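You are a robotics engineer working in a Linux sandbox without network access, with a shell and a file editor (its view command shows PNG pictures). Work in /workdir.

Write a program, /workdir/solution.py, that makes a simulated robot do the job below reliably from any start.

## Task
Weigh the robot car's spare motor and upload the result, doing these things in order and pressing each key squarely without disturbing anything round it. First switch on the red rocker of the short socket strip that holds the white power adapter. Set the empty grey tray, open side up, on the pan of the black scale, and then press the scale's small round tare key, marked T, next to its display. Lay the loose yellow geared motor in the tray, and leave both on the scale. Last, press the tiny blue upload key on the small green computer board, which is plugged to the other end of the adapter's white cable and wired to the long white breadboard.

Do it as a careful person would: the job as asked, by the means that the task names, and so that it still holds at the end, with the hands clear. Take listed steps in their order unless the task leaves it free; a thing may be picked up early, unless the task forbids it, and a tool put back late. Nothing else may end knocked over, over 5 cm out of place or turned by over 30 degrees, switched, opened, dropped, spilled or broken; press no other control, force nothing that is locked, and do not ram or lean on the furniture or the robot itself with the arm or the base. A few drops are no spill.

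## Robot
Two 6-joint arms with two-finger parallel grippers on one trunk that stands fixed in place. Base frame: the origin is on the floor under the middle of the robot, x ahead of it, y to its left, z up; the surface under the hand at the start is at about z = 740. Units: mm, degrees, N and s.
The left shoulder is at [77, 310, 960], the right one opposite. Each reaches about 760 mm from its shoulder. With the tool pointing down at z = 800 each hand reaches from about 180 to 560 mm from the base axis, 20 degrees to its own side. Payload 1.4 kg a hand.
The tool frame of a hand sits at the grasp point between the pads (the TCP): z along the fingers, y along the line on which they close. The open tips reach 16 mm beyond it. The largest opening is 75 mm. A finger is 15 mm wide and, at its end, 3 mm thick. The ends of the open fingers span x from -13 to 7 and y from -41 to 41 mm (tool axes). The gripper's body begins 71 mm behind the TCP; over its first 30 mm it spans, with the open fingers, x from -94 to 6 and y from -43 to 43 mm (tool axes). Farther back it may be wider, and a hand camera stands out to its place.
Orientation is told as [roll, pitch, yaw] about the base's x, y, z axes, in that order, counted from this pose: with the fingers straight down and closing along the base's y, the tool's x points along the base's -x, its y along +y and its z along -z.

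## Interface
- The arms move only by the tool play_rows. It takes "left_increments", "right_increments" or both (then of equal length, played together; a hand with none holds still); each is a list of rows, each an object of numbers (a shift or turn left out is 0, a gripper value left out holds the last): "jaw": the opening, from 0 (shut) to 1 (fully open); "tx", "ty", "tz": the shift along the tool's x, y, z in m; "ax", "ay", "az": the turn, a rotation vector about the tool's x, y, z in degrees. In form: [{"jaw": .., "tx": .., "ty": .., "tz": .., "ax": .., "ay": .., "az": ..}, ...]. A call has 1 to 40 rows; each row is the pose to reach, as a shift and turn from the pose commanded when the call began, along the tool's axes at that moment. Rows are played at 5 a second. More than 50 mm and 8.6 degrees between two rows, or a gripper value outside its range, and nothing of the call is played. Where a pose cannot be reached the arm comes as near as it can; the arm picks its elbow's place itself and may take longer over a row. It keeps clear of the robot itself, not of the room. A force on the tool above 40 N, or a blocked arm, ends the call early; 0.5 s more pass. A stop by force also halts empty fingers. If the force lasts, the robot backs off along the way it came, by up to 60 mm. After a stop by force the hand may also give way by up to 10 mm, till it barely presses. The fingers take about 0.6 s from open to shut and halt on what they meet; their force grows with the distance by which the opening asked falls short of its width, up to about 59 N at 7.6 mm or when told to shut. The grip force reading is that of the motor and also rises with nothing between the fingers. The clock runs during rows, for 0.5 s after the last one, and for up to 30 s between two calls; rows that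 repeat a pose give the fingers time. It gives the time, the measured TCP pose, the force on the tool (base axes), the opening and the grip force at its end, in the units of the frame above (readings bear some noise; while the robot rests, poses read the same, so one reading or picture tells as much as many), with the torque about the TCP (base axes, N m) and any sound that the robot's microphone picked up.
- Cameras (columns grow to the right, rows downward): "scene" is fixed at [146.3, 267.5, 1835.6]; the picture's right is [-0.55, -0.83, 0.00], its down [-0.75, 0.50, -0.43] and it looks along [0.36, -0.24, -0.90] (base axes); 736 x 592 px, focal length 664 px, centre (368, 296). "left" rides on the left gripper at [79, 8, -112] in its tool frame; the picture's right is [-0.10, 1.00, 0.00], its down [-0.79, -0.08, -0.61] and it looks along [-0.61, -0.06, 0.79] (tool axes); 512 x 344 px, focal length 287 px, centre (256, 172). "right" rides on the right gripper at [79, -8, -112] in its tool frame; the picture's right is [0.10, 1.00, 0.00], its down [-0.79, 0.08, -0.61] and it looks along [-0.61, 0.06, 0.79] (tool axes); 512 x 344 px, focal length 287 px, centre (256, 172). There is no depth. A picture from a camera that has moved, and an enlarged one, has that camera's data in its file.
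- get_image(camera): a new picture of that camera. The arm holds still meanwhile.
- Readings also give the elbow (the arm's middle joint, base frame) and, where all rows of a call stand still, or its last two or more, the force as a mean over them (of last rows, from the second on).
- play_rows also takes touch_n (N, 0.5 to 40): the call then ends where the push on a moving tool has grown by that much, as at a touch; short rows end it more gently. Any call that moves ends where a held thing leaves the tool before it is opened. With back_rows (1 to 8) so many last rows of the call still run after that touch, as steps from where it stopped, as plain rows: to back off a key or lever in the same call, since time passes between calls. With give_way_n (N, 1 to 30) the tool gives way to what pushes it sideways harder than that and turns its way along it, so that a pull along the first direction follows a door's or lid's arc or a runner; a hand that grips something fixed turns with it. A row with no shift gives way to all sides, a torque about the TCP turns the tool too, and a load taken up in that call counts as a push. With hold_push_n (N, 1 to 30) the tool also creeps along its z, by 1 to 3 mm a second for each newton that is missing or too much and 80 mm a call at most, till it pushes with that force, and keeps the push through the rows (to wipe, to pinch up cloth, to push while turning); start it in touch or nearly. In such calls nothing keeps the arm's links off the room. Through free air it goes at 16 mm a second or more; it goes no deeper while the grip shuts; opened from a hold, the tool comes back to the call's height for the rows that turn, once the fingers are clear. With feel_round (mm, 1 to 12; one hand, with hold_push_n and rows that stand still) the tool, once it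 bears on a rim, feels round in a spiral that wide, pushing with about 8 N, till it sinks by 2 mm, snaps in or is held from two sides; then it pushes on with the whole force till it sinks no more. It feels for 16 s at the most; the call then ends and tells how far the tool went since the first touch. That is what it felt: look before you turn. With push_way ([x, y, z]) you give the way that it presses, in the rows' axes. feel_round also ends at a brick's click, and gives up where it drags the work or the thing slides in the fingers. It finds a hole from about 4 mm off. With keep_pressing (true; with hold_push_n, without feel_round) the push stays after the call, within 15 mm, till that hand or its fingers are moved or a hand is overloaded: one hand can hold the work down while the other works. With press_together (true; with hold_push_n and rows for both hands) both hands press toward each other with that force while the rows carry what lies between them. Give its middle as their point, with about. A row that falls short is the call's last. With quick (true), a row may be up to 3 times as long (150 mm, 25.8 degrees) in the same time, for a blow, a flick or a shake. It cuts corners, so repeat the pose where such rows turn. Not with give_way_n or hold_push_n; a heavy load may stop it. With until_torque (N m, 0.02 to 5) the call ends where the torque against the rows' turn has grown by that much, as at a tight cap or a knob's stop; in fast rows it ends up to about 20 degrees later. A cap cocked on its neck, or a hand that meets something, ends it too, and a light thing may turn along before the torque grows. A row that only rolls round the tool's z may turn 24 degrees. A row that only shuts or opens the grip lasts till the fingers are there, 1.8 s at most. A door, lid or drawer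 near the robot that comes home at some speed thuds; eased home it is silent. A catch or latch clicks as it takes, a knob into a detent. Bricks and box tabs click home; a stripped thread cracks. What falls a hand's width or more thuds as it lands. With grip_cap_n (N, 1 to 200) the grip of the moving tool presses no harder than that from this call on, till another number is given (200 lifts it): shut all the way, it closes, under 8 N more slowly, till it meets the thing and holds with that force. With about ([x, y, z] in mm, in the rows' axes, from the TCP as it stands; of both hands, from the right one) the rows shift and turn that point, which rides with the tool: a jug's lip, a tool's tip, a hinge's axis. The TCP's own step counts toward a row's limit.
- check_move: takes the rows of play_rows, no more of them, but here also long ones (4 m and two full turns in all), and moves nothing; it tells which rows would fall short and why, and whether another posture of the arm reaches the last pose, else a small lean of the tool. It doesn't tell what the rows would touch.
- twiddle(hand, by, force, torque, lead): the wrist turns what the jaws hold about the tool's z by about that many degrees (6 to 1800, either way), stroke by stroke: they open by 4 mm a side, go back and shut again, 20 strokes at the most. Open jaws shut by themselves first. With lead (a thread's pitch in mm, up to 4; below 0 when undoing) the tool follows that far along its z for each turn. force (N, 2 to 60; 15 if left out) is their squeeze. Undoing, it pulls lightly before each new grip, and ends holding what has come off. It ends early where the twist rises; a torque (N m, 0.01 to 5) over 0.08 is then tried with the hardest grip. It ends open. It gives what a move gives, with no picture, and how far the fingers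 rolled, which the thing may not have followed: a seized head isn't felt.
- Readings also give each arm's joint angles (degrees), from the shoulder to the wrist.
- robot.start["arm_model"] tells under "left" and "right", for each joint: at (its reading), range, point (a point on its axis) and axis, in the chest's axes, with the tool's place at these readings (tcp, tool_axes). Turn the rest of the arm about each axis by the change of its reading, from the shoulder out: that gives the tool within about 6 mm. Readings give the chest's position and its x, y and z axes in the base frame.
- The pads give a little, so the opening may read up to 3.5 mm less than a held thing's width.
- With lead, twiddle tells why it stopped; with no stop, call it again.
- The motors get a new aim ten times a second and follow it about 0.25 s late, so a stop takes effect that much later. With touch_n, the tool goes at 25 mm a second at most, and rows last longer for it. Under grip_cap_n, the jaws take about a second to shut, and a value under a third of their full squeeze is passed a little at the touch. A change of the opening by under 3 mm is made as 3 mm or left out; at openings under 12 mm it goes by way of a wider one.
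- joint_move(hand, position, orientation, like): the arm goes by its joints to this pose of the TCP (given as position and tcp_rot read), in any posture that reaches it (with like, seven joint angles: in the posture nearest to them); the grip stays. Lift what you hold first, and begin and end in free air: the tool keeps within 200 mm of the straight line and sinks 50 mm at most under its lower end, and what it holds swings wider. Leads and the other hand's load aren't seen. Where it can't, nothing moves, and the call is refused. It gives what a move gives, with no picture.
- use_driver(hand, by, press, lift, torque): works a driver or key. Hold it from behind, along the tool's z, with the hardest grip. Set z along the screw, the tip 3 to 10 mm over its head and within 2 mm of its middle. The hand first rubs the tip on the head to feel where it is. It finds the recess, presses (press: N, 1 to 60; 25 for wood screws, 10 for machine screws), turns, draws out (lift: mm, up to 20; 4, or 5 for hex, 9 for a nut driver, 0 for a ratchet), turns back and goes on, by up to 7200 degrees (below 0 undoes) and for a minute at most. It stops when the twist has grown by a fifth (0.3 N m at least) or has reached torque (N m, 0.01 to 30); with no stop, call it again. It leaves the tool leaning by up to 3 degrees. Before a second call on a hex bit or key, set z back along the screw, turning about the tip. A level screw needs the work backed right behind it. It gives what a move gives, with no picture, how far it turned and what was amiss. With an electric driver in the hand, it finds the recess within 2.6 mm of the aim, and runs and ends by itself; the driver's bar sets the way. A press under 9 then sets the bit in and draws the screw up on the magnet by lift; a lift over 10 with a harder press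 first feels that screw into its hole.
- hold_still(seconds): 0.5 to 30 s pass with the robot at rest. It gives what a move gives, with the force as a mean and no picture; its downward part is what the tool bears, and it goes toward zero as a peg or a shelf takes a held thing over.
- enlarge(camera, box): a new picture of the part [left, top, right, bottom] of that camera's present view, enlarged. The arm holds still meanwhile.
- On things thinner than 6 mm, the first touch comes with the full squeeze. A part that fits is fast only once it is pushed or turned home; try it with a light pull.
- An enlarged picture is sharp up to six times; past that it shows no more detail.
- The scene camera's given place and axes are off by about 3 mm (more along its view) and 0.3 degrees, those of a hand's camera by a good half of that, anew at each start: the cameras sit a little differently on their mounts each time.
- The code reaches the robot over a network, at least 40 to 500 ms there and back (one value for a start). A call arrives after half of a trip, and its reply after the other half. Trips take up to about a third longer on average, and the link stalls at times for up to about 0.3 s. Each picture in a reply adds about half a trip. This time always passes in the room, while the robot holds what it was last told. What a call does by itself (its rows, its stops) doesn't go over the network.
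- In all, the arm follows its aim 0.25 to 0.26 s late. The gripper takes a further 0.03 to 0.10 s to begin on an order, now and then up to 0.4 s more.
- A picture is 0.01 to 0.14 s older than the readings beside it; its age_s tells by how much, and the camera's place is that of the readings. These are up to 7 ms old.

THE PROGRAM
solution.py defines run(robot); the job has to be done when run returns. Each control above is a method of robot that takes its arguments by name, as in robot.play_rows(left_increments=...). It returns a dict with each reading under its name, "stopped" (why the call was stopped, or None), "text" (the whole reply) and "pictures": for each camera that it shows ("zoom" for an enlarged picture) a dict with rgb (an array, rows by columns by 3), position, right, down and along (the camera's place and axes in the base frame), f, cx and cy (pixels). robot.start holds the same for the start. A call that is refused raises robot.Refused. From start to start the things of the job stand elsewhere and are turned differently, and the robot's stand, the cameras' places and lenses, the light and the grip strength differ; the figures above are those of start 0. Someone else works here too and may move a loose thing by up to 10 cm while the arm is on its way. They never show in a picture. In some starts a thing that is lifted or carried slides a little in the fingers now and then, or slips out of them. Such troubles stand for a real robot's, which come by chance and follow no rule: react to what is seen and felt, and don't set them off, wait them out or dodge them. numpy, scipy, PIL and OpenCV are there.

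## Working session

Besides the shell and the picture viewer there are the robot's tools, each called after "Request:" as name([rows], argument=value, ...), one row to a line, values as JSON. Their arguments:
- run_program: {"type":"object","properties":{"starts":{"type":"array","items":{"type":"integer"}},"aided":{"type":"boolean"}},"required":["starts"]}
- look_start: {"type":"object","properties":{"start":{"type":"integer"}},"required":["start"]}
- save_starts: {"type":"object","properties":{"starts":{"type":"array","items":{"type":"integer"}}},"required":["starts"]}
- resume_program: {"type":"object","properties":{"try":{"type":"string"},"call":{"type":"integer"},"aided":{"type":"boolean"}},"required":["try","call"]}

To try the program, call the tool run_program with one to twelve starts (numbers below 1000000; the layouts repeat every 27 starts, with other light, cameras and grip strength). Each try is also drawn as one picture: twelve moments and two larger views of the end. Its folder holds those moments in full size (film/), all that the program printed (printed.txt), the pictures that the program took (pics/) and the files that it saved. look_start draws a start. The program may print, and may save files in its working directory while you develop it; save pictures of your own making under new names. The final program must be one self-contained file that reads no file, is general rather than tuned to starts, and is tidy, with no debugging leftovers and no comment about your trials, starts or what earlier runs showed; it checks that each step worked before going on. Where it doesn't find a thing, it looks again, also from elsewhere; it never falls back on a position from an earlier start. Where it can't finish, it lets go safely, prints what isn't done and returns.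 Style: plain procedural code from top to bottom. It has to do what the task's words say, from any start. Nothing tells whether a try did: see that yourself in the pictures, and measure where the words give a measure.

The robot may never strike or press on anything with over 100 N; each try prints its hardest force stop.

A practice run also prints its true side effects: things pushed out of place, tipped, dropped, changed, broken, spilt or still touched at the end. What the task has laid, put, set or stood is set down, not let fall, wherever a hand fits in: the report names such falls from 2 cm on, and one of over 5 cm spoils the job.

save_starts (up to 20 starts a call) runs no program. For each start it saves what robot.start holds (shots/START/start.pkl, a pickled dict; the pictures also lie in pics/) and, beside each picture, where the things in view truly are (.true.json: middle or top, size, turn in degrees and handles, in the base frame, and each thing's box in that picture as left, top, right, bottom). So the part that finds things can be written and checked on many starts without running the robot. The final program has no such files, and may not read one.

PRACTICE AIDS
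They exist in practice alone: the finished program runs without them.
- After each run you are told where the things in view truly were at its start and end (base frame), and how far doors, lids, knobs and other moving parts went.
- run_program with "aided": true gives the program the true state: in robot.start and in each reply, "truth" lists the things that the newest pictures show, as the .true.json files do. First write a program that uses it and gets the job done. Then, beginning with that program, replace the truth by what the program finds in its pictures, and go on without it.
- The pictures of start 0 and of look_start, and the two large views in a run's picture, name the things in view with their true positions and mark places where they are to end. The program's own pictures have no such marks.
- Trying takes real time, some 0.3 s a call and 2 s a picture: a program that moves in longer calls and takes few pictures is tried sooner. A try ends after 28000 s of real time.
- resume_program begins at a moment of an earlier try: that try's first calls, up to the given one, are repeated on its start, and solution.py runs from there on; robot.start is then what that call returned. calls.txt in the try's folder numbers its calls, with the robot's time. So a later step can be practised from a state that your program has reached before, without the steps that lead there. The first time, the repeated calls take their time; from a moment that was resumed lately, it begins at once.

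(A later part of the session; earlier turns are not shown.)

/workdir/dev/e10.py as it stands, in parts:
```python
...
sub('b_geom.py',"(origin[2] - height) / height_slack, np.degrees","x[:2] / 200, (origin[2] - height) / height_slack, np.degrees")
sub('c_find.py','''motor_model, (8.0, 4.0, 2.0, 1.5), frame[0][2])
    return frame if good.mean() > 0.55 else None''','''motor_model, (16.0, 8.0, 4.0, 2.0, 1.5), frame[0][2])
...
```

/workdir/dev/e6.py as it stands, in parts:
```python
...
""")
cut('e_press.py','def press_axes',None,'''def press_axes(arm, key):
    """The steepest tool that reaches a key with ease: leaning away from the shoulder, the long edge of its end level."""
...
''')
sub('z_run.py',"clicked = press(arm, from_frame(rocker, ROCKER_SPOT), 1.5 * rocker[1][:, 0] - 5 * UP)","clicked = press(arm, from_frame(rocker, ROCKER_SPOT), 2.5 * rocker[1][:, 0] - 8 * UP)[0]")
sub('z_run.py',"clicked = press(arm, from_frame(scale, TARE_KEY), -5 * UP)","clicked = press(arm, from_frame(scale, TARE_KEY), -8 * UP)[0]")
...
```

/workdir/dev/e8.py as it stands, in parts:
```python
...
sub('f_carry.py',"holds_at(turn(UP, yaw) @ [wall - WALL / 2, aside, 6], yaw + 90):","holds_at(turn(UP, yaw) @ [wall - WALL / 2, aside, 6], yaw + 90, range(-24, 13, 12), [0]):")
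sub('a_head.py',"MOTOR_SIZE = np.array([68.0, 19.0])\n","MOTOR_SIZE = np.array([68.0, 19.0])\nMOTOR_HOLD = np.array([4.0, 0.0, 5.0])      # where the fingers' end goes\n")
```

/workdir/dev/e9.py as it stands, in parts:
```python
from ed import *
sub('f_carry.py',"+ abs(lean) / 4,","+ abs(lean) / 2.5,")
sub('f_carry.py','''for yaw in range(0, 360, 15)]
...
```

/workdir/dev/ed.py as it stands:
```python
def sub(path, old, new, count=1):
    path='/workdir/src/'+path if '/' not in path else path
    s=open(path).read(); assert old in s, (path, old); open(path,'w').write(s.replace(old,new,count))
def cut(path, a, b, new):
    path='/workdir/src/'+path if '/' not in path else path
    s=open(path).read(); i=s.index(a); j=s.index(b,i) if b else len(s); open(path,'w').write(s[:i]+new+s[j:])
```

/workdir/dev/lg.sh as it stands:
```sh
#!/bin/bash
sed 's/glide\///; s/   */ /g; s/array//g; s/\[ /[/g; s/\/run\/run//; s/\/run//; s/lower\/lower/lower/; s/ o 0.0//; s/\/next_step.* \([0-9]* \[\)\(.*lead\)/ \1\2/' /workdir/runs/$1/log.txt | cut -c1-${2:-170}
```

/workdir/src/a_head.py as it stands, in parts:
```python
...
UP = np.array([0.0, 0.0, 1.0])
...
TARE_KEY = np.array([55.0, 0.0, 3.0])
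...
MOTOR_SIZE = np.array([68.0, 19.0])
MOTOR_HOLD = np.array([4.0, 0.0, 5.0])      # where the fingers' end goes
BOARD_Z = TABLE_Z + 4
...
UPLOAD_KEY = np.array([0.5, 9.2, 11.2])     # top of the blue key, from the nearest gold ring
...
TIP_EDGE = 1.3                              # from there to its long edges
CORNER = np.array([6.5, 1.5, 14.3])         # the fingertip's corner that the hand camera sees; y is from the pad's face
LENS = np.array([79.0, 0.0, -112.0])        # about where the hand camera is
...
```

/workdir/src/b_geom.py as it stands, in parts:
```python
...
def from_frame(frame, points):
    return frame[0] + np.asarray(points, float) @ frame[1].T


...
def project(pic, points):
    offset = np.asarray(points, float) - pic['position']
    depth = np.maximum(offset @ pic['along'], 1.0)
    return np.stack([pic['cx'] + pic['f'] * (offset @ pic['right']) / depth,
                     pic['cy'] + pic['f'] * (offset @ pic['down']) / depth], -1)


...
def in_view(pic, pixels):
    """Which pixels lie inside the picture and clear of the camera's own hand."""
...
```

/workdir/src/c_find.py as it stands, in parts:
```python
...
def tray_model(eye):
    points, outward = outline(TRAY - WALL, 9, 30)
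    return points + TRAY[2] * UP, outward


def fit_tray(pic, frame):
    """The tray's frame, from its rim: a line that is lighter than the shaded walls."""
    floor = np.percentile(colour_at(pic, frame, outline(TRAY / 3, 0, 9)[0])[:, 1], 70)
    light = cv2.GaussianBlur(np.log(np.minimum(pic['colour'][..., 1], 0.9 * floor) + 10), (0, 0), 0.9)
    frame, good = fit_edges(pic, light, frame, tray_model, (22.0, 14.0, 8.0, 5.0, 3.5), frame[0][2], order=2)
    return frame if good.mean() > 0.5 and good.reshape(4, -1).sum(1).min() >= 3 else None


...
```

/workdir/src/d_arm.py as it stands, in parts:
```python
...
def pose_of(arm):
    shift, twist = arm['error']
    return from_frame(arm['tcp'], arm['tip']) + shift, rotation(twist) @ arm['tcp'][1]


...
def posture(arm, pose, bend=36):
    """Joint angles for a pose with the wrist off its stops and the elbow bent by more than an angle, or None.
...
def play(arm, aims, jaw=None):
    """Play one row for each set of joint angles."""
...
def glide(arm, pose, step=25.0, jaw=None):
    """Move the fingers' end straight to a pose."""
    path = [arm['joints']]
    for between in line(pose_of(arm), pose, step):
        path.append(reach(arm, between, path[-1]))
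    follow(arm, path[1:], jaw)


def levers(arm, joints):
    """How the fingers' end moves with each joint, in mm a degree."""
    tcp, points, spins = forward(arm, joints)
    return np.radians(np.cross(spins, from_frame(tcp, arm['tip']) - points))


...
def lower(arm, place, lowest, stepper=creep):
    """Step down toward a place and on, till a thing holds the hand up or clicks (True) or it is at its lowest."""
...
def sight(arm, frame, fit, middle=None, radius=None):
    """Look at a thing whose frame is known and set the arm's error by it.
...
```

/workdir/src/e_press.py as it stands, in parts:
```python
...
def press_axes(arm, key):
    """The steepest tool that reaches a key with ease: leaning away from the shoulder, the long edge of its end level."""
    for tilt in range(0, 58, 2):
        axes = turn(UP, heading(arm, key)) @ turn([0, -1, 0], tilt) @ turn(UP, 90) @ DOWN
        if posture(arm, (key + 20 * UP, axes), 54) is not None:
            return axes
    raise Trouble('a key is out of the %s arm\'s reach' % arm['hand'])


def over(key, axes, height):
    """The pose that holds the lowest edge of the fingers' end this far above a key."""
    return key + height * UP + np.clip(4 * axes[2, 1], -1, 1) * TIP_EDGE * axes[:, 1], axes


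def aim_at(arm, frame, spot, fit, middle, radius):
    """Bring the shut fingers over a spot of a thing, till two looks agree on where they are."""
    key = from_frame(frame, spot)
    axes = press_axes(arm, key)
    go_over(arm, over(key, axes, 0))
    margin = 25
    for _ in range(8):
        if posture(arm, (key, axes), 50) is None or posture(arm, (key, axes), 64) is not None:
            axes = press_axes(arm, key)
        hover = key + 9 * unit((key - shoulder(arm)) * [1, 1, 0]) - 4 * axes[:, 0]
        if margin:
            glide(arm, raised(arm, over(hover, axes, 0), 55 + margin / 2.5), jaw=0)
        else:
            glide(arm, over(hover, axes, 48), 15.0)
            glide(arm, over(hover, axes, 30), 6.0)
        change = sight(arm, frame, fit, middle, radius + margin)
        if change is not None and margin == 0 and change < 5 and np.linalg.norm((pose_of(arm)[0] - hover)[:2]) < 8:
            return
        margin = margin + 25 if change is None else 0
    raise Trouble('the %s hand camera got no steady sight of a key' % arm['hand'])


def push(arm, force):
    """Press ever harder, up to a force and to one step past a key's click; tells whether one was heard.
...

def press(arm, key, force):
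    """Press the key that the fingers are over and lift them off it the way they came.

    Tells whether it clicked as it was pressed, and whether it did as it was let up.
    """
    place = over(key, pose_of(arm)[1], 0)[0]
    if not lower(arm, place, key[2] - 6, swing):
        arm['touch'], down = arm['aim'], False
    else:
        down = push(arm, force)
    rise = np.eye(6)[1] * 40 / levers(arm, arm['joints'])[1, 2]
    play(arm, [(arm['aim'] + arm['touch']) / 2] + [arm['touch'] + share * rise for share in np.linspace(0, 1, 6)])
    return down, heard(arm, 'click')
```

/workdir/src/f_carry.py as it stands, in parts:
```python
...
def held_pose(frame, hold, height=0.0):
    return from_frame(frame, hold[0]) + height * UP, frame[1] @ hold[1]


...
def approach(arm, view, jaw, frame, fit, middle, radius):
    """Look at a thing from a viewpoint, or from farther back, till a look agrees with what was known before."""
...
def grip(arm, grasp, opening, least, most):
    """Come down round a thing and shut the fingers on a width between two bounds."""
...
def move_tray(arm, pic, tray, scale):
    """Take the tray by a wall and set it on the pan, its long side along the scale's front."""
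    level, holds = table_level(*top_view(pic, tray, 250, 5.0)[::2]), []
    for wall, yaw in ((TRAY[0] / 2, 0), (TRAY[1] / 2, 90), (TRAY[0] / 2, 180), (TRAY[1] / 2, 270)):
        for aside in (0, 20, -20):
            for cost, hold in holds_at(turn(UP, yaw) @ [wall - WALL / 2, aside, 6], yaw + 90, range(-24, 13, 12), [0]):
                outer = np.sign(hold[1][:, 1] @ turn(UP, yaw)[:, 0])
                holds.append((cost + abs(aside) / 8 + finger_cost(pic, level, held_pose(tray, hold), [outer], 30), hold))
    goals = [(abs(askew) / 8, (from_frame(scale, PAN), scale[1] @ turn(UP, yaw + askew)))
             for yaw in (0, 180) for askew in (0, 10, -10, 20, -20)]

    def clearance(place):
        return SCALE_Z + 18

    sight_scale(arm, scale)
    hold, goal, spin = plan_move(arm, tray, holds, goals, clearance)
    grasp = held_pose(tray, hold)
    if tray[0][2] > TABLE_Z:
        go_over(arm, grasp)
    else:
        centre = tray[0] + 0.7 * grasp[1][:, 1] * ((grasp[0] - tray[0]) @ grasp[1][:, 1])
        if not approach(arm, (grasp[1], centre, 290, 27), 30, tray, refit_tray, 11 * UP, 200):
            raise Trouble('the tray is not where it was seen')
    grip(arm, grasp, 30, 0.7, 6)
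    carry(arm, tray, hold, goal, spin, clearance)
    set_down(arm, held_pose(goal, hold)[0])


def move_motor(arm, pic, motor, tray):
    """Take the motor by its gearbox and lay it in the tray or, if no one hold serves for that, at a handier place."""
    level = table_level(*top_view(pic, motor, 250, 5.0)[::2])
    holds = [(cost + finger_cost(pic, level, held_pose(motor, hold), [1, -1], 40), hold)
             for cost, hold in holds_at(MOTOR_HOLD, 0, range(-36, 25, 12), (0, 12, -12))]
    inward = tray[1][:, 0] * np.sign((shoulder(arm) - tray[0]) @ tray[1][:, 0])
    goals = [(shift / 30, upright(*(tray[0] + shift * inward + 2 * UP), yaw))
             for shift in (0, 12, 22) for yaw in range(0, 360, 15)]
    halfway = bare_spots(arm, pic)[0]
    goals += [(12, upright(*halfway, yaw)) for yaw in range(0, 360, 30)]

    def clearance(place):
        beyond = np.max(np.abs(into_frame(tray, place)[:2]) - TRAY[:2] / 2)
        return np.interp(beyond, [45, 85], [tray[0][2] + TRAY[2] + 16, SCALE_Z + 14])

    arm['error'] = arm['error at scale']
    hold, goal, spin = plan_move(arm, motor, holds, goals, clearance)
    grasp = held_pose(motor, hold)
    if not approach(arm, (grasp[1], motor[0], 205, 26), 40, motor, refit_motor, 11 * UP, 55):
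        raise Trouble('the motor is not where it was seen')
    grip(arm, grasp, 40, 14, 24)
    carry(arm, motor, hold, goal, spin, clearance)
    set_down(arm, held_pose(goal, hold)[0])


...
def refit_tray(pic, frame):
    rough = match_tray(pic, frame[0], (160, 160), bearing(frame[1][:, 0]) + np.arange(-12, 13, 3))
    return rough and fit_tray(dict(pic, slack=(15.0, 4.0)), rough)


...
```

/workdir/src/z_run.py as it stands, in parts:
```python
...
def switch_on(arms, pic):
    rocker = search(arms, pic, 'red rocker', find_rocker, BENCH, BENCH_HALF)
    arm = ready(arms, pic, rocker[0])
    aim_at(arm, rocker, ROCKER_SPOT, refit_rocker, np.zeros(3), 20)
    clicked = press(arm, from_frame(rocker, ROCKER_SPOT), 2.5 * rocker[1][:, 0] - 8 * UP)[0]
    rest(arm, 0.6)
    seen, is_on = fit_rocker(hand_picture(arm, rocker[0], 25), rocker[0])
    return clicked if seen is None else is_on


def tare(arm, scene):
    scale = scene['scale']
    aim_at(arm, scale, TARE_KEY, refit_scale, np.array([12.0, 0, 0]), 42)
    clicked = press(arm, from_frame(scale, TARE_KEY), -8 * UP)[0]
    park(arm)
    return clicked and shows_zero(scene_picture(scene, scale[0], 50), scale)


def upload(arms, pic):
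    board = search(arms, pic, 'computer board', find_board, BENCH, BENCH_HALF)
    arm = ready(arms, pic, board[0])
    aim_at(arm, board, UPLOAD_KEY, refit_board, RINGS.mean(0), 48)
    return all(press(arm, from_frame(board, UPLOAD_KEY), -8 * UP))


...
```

```bash
cd /workdir && for r in 015_start2 016_start26 016_start3 024_start1 024_start28 024_start16 024_start14; do echo == $r; dev/lg.sh $r 200 | grep "heard\|press/" | sed 's/lead \[[^]]*\]//' | cut -c1-120; done; cat runs/024_start16/printed.txt | tail -30
```

```text
== 015_start2
24.6 l creep/lower 2 [1.2 0. 0.6]  F [6.2 0.9 3.1] heard: click
25.9 l push/press/switch_on/next_st 2 [1.2 0.3 0.1]  F [1.3 0. 3.5] 
26.9 l push/press/switch_on/next_st 2 [1.2 -0.2 0.3]  F [-9.2 0.7 1. ] 
28.9 l press/switch_on 7 [0.7 -0.5 29.1]  F [1.4 0.4 -2. ] 
109.3 r creep/lower 2 [-2.4 -0.5 1.5]  F [-9.7 -2.4 1.1] heard: click
110.5 r push/press/tare 2 [-2.6 -0.5 0.3]  F [5.8 2.6 3.7] 
111.7 r push/press/tare 2 [-2. -1. 1.4]  F [6.5 1.9 1.5] 
113.7 r press/tare 7 [-3.1 -1.5 29. ]  F [4.7 2.2 -2.6] 
211.2 r creep/lower 2 [-2.5 0.1 1.9]  F [-0.4 0.3 1.2] heard: click
212.5 r push/press/upload 2 [-2.8 0.2 0.4]  F [-13.7 -1. 3.9] 
213.5 r push/press/upload 2 [-1. -1. 0.8]  F [-7.6 0. 1.8] heard: click
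215.6 r press/upload 7 [-3.1 -0.5 25.4]  F [-0.7 0.1 -3. ] 
== 016_start26
27.1 l swing/lower 2 [1.8 -0.6 -1.5]  F [4.1 0.9 2.4] heard: click
28.2 l push/press/switch_on/next_st 2 [1.5 -0.1 -2.4]  F [-7.5 1.3 2.9] 
29.3 l push/press/switch_on/next_st 2 [1.4 -0.3 -2. ]  F [-9.9 0.4 2. ] 
31.3 l press/switch_on 7 [-0.9 -0.3 31.2]  F [-8.6 0.2 -1.2] 
121.8 r swing/lower 2 [0.2 0.5 -0.9]  F [-6.3 -2.2 0.9] heard: click
122.9 r push/press/tare 2 [-0.1 0.9 -0.7]  F [-8.8 -3.6 2.7] 
123.9 r push/press/tare 2 [1. 0.6 -1. ]  F [0.8 0.1 0.6] heard: click
125.9 r press/tare 7 [-0. -0.6 29.8]  F [10.7 4.4 -0.7] 
220.2 r swing/lower 2 [0.7 -0.3 1.8]  F [6.4 1. 2. ] heard: click
221.4 r push/press/upload 2 [0.1 0.4 0.8]  F [-6.1 -0.2 2.5] 
222.4 r push/press/upload 2 [0.9 -0.5 2. ]  F [10.2 1. 1.3] 
224.4 r press/upload 7 [1.1 -0. 33.6]  F [10.6 0.6 -1.5] 
== 016_start3
31.8 l swing/lower 2 [2.4 -0.1 2.1]  F [3.8 0.3 1.2] heard: click
32.9 l push/press/switch_on/next_st 2 [1.6 0.7 0.7]  F [-12.2 -1. 1.1] 
33.9 l push/press/switch_on/next_st 2 [-0.5 0.3 2.5]  F [-9.8 -0.4 0.5] 
36.0 l press/switch_on 7 [1.1 1.5 38.1]  F [-0.1 0.3 1.3] 
162.3 r swing/lower 2 [-0.3 -0.7 0.3]  F [-3.1 -0.7 1.1] heard: click
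163.4 r push/press/tare 2 [-1.1 0.5 -0.5]  F [-10.5 -4.9 2.9] 
164.4 r push/press/tare 2 [-0.3 -0.5 -0.5]  F [-2.4 -0.8 1.7] 
166.6 r press/tare 7 [-2.1 0.5 26.6]  F [-7.7 -4.9 -1.8] 
== 024_start1
29.8 l swing/lower 2 [-0.6 -0.1 -2.8]  F [-12.4 -0.2 0.6] heard: click
31.0 l push/press/switch_on/next_st 2 [-0.9 0.7 -3.3]  F [-5.5 0.5 1.9] 
33.0 l press/switch_on 7 [6.8 -0.1 25.5]  F [7.5 -0.3 -1.8] 
128.6 r swing/lower 2 [-2.2 -0.6 -3.9]  F [0.4 0.4 2.9] heard: click
129.8 r push/press/tare 2 [-2.7 -0.5 -4.4]  F [-5.1 -1.4 4.2] 
131.8 r press/tare 7 [6.2 3.5 20.6]  F [-1.1 -0.4 -1.5] 
255.4 r swing/lower 2 [0. -0.4 -2.2]  F [0.3 0.4 2. ] heard: click, click
256.7 r push/press/upload 2 [-0.3 -0.1 -2.7]  F [-3.6 0.3 3.4] 
258.7 r press/upload 7 [3.9 0.4 14.5]  F [-7.5 -1.3 -0.8] 
294.7 r swing/lower 2 [-0.5 -0.1 -1.6]  F [-4.4 -0.6 3.4] heard: click
295.8 r push/press/upload 2 [-0.8 -2.3 -2.1]  F [-4.4 -0.9 3.2] 
297.9 r press/upload 7 [5.5 -0.1 17.8]  F [-0.2 -0.2 -2.2] heard: click
== 024_start28
37.3 l swing/lower 2 [1.2 1.1 -3.9]  F [1.2 0.2 2.4] heard: click
38.6 l push/press/switch_on/next_st 2 [1.1 1.6 -4.3]  F [-2.7 -0.3 3.1] 
40.8 l press/switch_on 7 [8.3 1.1 20.2]  F [-0.6 -0.1 -1.3] 
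143.7 r swing/lower 2 [-1.3 -1. -3. ]  F [2.5 1.2 2.6] heard: click
145.1 r push/press/tare 2 [-1.5 -0.6 -4.5]  F [-6.2 -1.8 4.6] 
147.2 r press/tare 7 [8.1 1.6 21.7]  F [6.4 1.4 -1.1] 
== 024_start16
30.3 l swing/lower 2 [2. -0.5 -3.6]  F [4.8 -0.2 3.2] heard: click
31.8 l push/press/switch_on/next_st 2 [1.8 -0.2 -4.1]  F [-8.8 1. 2.2] 
34.0 l press/switch_on 7 [5.7 -0.3 20.1]  F [15.9 -1. -0.9] 
132.2 r swing/lower 2 [-0.7 0.1 -1. ]  F [-6.8 -2.5 0.8] heard: click
133.7 r push/press/tare 2 [-0.9 0.6 -3.6]  F [-4.8 -0.9 2.4] heard: click
135.8 r press/tare 7 [8. 3. 23.6]  F [14.1 5.8 -2.2] heard: click
259.1 r swing/lower 2 [-2.6 0.5 -4.1]  F [-14.7 -1.6 4.2] heard: click
260.7 r push/press/upload 2 [-2.9 0.4 -5.1]  F [-6.8 -0.8 4.1] 
263.0 r press/upload 7 [5.5 1.1 17.6]  F [14.5 0.5 -3.5] 
301.4 r swing/lower 2 [-0.5 0.8 -1.1]  F [-1.5 -0.2 3.5] heard: click, click
302.9 r push/press/upload 2 [-0.3 0.7 -1.8]  F [7.4 0.4 3.5] 
305.0 r press/upload 7 [5.6 1.7 19.6]  F [14.2 0.5 -2.7] 
340.1 r swing/lower 2 [-2.4 -0.6 -3.6]  F [-6.4 -1. 2.9] heard: click
341.6 r push/press/upload 2 [-2.3 -0.4 -4.4]  F [2.3 0.4 3.1] 
343.7 r press/upload 7 [3.8 -0.1 13.2]  F [-1.6 -0.2 -1.6] 
378.0 r swing/lower 2 [-0.1 0. -2.2]  F [-5. -0.7 2.2] heard: click
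379.6 r push/press/upload 2 [-0.3 -0.8 -3. ]  F [-12. -1. 3.4] 
381.7 r press/upload 7 [6. -0.4 20. ]  F [5. 0.7 -1.4] heard: click
== 024_start14
36.7 l swing/lower 2 [2.9 0.6 -4.1]  F [-4.4 -0.9 3. ] heard: click
37.9 l push/press/switch_on/next_st 2 [2.8 1.3 -3.8]  F [0.7 0.7 4.1] 
40.0 l press/switch_on 7 [10.2 0.2 21. ]  F [0.5 0. -2.2] 
Trouble: the motor is not where it was seen
The motor is weighed and the result uploaded.
```

```bash
cd /workdir/dev && cat > e11.py <<'EOF'
from ed import *
sub('a_head.py','CORNER = np.array([6.5, 1.5, 14.3])','CORNER = np.array([6.3, 1.5, 15.0])')
sub('a_head.py','MOTOR_HOLD = np.array([4.0, 0.0, 5.0])','MOTOR_HOLD = np.array([3.0, 0.0, 5.0])')
sub('c_find.py','''    return frame if good.mean() > 0.5 and good.reshape(4, -1).sum(1).min() >= 3 else None
''','''    shown = in_view(pic, project(pic, from_frame(frame, tray_model(None)[0])))
    return frame if good.sum() > 0.55 * shown.sum() and np.sum(good.reshape(4, -1).sum(1) > 3) >= 3 else None
''')
cut('e_press.py','def press(arm, key, force):',None,'''def press(arm, key, force):
    """Press the key that the fingers are over and lift them off it the way they came; tells whether it clicked."""
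    place = over(key, pose_of(arm)[1], 0)[0]
    if not lower(arm, place, key[2] - 7, swing):
        arm['touch'], clicked = arm['aim'], False
    else:
        clicked = push(arm, force)
    rise = np.eye(6)[1] * 40 / levers(arm, arm['joints'])[1, 2]
    play(arm, [(arm['aim'] + arm['touch']) / 2] + [arm['touch'] + share * rise for share in np.linspace(0, 1, 6)])
    return clicked


''')
sub('z_run.py',"2.5 * rocker[1][:, 0] - 8 * UP)[0]","2.5 * rocker[1][:, 0] - 8 * UP)")
sub('z_run.py',"from_frame(scale, TARE_KEY), -8 * UP)[0]","from_frame(scale, TARE_KEY), -8 * UP)")
sub('z_run.py',"return all(press(arm, from_frame(board, UPLOAD_KEY), -8 * UP))","return press(arm, from_frame(board, UPLOAD_KEY), -8 * UP)")
sub('e_press.py',"posture(arm, (key + 20 * UP, axes), 54)","posture(arm, (key + 20 * UP, axes), 56)")
sub('e_press.py',"posture(arm, (key, axes), 50) is None or posture(arm, (key, axes), 64)","posture(arm, (key, axes), 52) is None or posture(arm, (key, axes), 66)")
sub('f_carry.py','''    grip(arm, grasp, 30, 0.7, 6)
''','''    for _ in range(3):
        glide(arm, held_pose(tray, hold, 48), 18.0, 30)
        if (sight(arm, tray, refit_rim) or 0) < 4:
            break
    grip(arm, grasp, 30, 0.7, 6)
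''')
sub('f_carry.py','''    if not approach(arm, (grasp[1], motor[0], 205, 26), 40''','''    slant = 26 + 17 * min(grasp[1][2, 0], 0)
    if not approach(arm, (grasp[1], motor[0], 205, slant), 40''')
sub('f_carry.py','''    return rough and fit_tray(dict(pic, slack=(15.0, 4.0)), rough)
''','''    return rough and refit_rim(pic, rough)


def refit_rim(pic, frame):
    return fit_tray(dict(pic, slack=(15.0, 4.0)), frame)
''')
EOF
python3 e11.py && ./build.sh src/z_run.py && echo ok; cat t21.py | head -50
```

```text
ok
exec(open('/workdir/dev/off.py').read())
from util import save
views=[]
for n in (0,9,11,13,25,28):
    d=pickle.load(open(f'../runs/007_start{n}/data.pkl','rb')); T=d['T']['grey recycling tray']
    for e in d['D']:
        if e['tag']=='tray':
            p=dict(e['pic']); c=p['rgb'][:130].reshape(-1,3).astype(float); g=c[:,1]; w=np.median(c[(g>np.percentile(g,50))&(g<np.percentile(g,90))],0)
            p.update(white=w/w[1],opening=e.get('opening',75),frame=upright(*T['centre'][:2],740,T['yaw'])); views.append((n,reprep(p)))
for d,ii in (('015_start1',(10,11,12)),('015_start2',(10,)),('013',(14,15))):
    P=pics(d); views+=[(d,P[i]) for i in ii]
ims=[]
for n,p in views:
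    fr=p['frame']; f=refit_tray(p,fr); print(n,f and (f[0]-fr[0],round(wrap(yaw(f)-yaw(fr)),1),np.degrees(f[1][:2,2])))
    im=p['rgb'].copy()
    if f:
        for q in project(p,from_frame(f,tray_model(into_frame(f,p['position']))[0])): cv2.circle(im,(int((q[0]-.5)*16),int((q[1]-.5)*16)),12,(0,255,0),-1,cv2.LINE_AA,4)
    ims.append(im[:230,40:440])
save('a.png',ims,4)
```

Request:
run_program(starts=[14,28], aided=true)

```text
start 14: the program ran to its end; ended at 254 s after 206 calls; force stops 0; side effects: none; picture: runs/025_start14/film.png
truly, at the start (base frame, mm): short socket rail switch middle [619.0, 285.0, 784.0], turned to -12.0 degrees (shut -12.0, open 12.0); grey recycling tray middle [304.0, 47.0, 751.0], turned 125.0 degrees; kitchen scale pan top [540.0, -2.0, 758.0], turned 0.0 degrees; kitchen scale tare button middle [595.0, -106.0, 759.0], slid to -0.0 (shut 0.0, open 2.0); geared motor middle [223.0, -195.0, 751.0], turned 130.0 degrees; grey recycling tray floor top [304.0, 47.0, 742.0], turned 125.0 degrees; marker pen middle [430.0, -290.0, 749.0], turned -70.0 degrees; kitchen scale middle [540.0, -20.0, 749.0], turned 0.0 degrees; pliers middle [427.0, -470.0, 748.0], turned -98.0 degrees; computer power plug middle [651.0, -238.0, 744.0], turned -54.0 degrees
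truly, at the end (base frame, mm): short socket rail switch middle [621.0, 285.0, 784.0], turned to 12.0 degrees (shut -12.0, open 12.0); grey recycling tray middle [539.0, 1.0, 769.0], turned 20.0 degrees; kitchen scale pan top [540.0, -2.0, 758.0], turned 0.0 degrees; kitchen scale tare button middle [595.0, -106.0, 759.0], slid to -0.0 (shut 0.0, open 2.0); geared motor middle [537.0, 5.0, 773.0], turned 15.0 degrees; grey recycling tray floor top [539.0, 1.0, 760.0], turned 20.0 degrees; pliers middle [427.0, -470.0, 748.0], turned -98.0 degrees; marker pen middle [430.0, -290.0, 749.0], turned -70.0 degrees; insulating tape middle [490.0, -640.0, 749.0], turned -90.0 degrees; empty tape core middle [435.0, -705.0, 749.0], turned -90.0 degrees
truly, parts that move: short socket rail switch turns from -12 (shut) to 12 (open) degrees: -12 at the start, -12 to 12 on the way, 12 at the end; kitchen scale tare button slides from 0 (shut) to 2 (open) mm: -0 at the start, -0 to 2 on the way, -0 at the end; upload button slides from 0 (shut) to 1 (open) mm: -0 at the start, -0 to 1 on the way, -0 at the end
The motor is weighed and the result uploaded.

start 28: the program ran to its end; ended at 260 s after 194 calls; force stops 0; side effects: none; picture: runs/025_start28/film.png
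truly, at the start (base frame, mm): short socket rail switch middle [619.0, 235.0, 784.0], turned to -12.0 degrees (shut -12.0, open 12.0); grey recycling tray middle [339.0, 14.0, 751.0], turned 79.0 degrees; kitchen scale pan top [540.0, -52.0, 758.0], turned 0.0 degrees; kitchen scale tare button middle [595.0, -156.0, 759.0], slid to -0.0 (shut 0.0, open 2.0); geared motor middle [301.0, -195.0, 751.0], turned -19.0 degrees; grey recycling tray floor top [339.0, 14.0, 742.0], turned 79.0 degrees; marker pen middle [430.0, -340.0, 749.0], turned -70.0 degrees; kitchen scale middle [540.0, -70.0, 749.0], turned 0.0 degrees
truly, at the end (base frame, mm): short socket rail switch middle [621.0, 235.0, 784.0], turned to 12.0 degrees (shut -12.0, open 12.0); grey recycling tray middle [551.0, -57.0, 769.0], turned -179.0 degrees; kitchen scale pan top [540.0, -52.0, 758.0], turned 0.0 degrees; kitchen scale tare button middle [595.0, -156.0, 759.0], slid to -0.0 (shut 0.0, open 2.0); geared motor middle [543.0, -58.0, 773.0], turned -60.0 degrees; grey recycling tray floor top [551.0, -57.0, 760.0], turned -179.0 degrees; pliers middle [427.0, -520.0, 748.0], turned -98.0 degrees; marker pen middle [430.0, -340.0, 749.0], turned -70.0 degrees; insulating tape middle [490.0, -690.0, 749.0], turned -90.0 degrees; empty tape core middle [435.0, -755.0, 749.0], turned -90.0 degrees
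truly, parts that move: short socket rail switch turns from -12 (shut) to 12 (open) degrees: -12 at the start, -12 to 12 on the way, 12 at the end; kitchen scale tare button slides from 0 (shut) to 2 (open) mm: -0 at the start, -0 to 2 on the way, -0 at the end; upload button slides from 0 (shut) to 1 (open) mm: -0 at the start, -0 to 1 on the way, -0 at the end
The motor is weighed and the result uploaded.
```

```bash
cd /workdir && for r in 025_start14 025_start28; do echo == $r; dev/lg.sh $r 200 | grep "STEP\|sight \|plan\|LOWERED\|TROUBLE\|heard\|set_jaw\|TIP" | sed 's/lead \[[^]]*\]//' | cut -c1-150; done
```

```text
== 025_start14
STEP 00000
 TIP left [0.4 0.6 13. ]
 sight 8.7 error [-5.5 5.7 3.4 -0.5 -3.1 0.9] tip rel [-3. 9.8 72.5]
 sight 2.4 error [-5.9 8. 2.7 -0.2 -3.3 1.2] tip rel [14.8 5.9 35.2]
32.6 l swing/lower 2 [-1. -0.3 -1.8]  F [-0.1 0.7 1.9] heard: click
 LOWERED True [-1. -0.3 -1.8]
STEP 10000
 TIP right [-2.7 1.9 17.3]
 sight 7.7 error [-6.6 4. 0.7 -3. 0.2 -1.2] tip rel [-28.9 8. 78.8]
 sight 1.9 error [-7.8 3.9 -0.8 -2.9 0.1 -1.4] tip rel [0.1 14. 73.6]
 plan [295. 55. 740.] 124 ('hold', ([-73.5, 0. , 6. ]), 'y', ([1., -0., 0.]), 'z', ([0., 0., -1.]), 'goal', ([532.8, 3.4, 758. ]), '20', 'spin -104') 
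 sight 19.1 error [1.6 -6.5 12.1 1.1 5.4 -0.2] tip rel [-6.2 -82.6 142.7]
 sight 4.2 error [-1.2 -4.7 14.5 0.7 5.1 -0.2] tip rel [-17.7 -70.1 131.6]
 sight 12.9 error [-8.3 0.6 5.1 2.7 5. -0.2] tip rel [32.9 -56.4 44.3]
 sight 2.2 error [-8. -0.7 3.3 4.3 4. -1.5] tip rel [42.6 -60.7 51.4]
 LOWERED True [-0.3 -0.2 1. ]
91.3 r set_jaw/grip/move_tray/next_ 2 [-1.9 2.9 1.3]  F [1. 0.2 2.6] o 3.5 
 LOWERED True [0.2 -1. 2.3]
111.3 r set_jaw/set_down/move_tray/n 2 [0.3 -1. 1.9]  F [0.4 2. 1.3] o 8.0 
112.5 r set_jaw/set_down/move_tray/n 2 [0.3 -1.4 1.8]  F [-0.2 0.5 2.3] o 19.9 
STEP 10000
 sight 0.6 error [-7.9 3.8 -1.3 -2.4 0.6 -1.4] tip rel [54.2 -0.9 68. ]
 sight 2.7 error [-7.1 1.3 -1.2 -1.7 0.7 -1.6] tip rel [62.4 4.1 31.8]
146.2 r swing/lower 2 [-0.8 -0.9 -4.2]  F [-6.6 -3.6 2.6] heard: click
 LOWERED True [-0.8 -0.9 -4.2]
STEP 11100
 plan [213.4 -189.8 740. ] -135 ('hold', ([3., 0., 7.]), 'y', ([-0. , -1. , 0.2]), 'z', ([0.2, -0.2, -1. ]), 'goal', ([527.5, 7.5, 760. ]), '105', 'sp
 sight 10.9 error [-2.8 -1.9 7. -2.3 1.3 5.4] tip rel [13.2 -13.1 62.8]
 sight 4.3 error [-3.7 -5. 9.9 -1.3 2.6 5.5] tip rel [7.6 -11. 57.9]
 LOWERED True [-0.4 -0. 5. ]
179.9 r set_jaw/grip/move_motor/next 2 [-0. -0.5 4.9]  F [1.2 -1.7 3.2] o 17.5 
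 LOWERED True [2.4 1.6 3.7]
205.8 r set_jaw/set_down/move_motor/ 2 [2.9 2.6 4.3]  F [-2.4 -1.7 1.5] o 23.4 
207.1 r set_jaw/set_down/move_motor/ 2 [2.9 2.5 2.9]  F [1.6 0.9 0.1] o 35.3 
STEP 11100
 sight 4.1 error [-9.3 7. -2.9 -0.1 1.2 -1.2] tip rel [18.1 8.7 77.9]
 sight 2.7 error [-9.4 4.5 -1.8 -0.8 1.1 -1.8] tip rel [15. 8. 39.8]
242.0 r swing/lower 2 [-1.8 -1. -2.3]  F [0.7 -1.1 1.6] heard: click
 LOWERED True [-1.8 -1. -2.3]
STEP 11111
== 025_start28
STEP 00000
 TIP left [-2.3 0.3 18.1]
 sight 4.2 error [2.3 -2.5 -2.6 1.9 1.6 -1.1] tip rel [4.1 0.5 68.7]
 sight 2.3 error [3.1 -1.5 -4.5 2.4 1.8 -0.8] tip rel [15.6 3.3 32.8]
33.0 l swing/lower 2 [0.4 0.8 -3.6]  F [-12.6 0.8 2.3] heard: click
 LOWERED True [0.4 0.8 -3.6]
STEP 10000
 TIP right [-2.4 -0.3 18.2]
 sight 12.7 error [1.7 10.5 6.9 1. -5. -0.8] tip rel [11.6 26.7 86.1]
 sight 4.0 error [0.7 8.5 3.6 1.3 -6.4 -1.3] tip rel [-11.4 5.7 72.4]
 plan [342.5 15. 740. ] 80 ('hold', ([73.5, 0. , 6. ]), 'y', ([1., -0., 0.]), 'z', ([-0. , -0.2, -1. ]), 'goal', ([547.8, -51.4, 758. ]), '-180', 'spi
 sight 20.0 error [-13. 22.6 0.2 5. -3.9 -0.5] tip rel [-83.2 78.5 112.7]
 sight 1.0 error [-13.8 23.3 -0.1 5.4 -3.9 -0.3] tip rel [-69.3 64.2 115.7]
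 sight 4.0 error [-11.3 20.2 0.7 5. -4.1 -0.3] tip rel [11.8 66.5 55.8]
 LOWERED False [-1. -2.3 -0.2]
87.1 r set_jaw/grip/move_tray/next_ 2 [-0.8 -2. 0.1]  F [-1.9 -2. 2.2] o 2.0 
 LOWERED True [0.9 -0.1 6.8]
107.9 r set_jaw/set_down/move_tray/n 2 [0.5 0.2 6.2]  F [-1.1 0.2 1. ] o 8.2 
109.2 r set_jaw/set_down/move_tray/n 2 [0.6 0.1 5.6]  F [-0.1 -0.5 1.4] o 20.1 
STEP 10000
 sight 8.6 error [-1.5 5.8 11.5 1.6 -6. -0.9] tip rel [68.1 6.2 81.9]
 sight 3.0 error [-0.3 3.3 12.6 2.1 -6.2 -1.2] tip rel [62.8 3.2 32. ]
141.0 r swing/lower 2 [-1.3 -0.5 -1.6]  F [-0.6 0.5 2.9] heard: click
 LOWERED True [-1.3 -0.5 -1.6]
STEP 11100
 plan [307.7 -194.5 740. ] 72 ('hold', ([3., 0., 5.]), 'y', ([0., 1., 0.]), 'z', ([0.4, 0. , -0.9]), 'goal', ([545. , -52.5, 760. ]), '30', 'spin -42'
 sight 13.2 error [5.9 -0.8 11.4 0.8 -6.8 -0.5] tip rel [-3.7 -21.6 71.5]
 sight 1.9 error [5.3 0.9 10.8 0.9 -6.7 -1.5] tip rel [-7.3 -13.2 62.9]
 LOWERED False [-2.1 -0.6 0.8]
174.2 r set_jaw/grip/move_motor/next 2 [-0.1 -1.2 0.3]  F [-1.3 -1. 1.4] o 17.3 
 LOWERED True [2.3 0.5 -6.3]
200.8 r set_jaw/set_down/move_motor/ 2 [4.9 2.2 -6.1]  F [-5.8 -2.9 -0.1] o 23.5 
202.1 r set_jaw/set_down/move_motor/ 2 [5.2 2.3 -6.2]  F [-6.1 -2.1 0. ] o 35.4 
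STEP 11100
 sight 21.2 error [-5.6 0.9 22.3 1.9 -6.4 -0.3] tip rel [20. -2.5 108.1]
 sight None error [-5.6 0.9 22.3 1.9 -6.4 -0.3] tip rel [14.5 9. 35.5]
 sight 2.8 error [-4.4 -1.3 21. 2.3 -6.8 -0.6] tip rel [3.9 6.4 68. ]
 sight 3.2 error [-6.8 -1.3 23.2 1.6 -7.2 -1. ] tip rel [13. 8.7 38.3]
247.8 r swing/lower 2 [0.8 0.3 -0.5]  F [-3.1 -0.7 1.8] heard: click
 LOWERED True [0.8 0.3 -0.5]
STEP 11111
```

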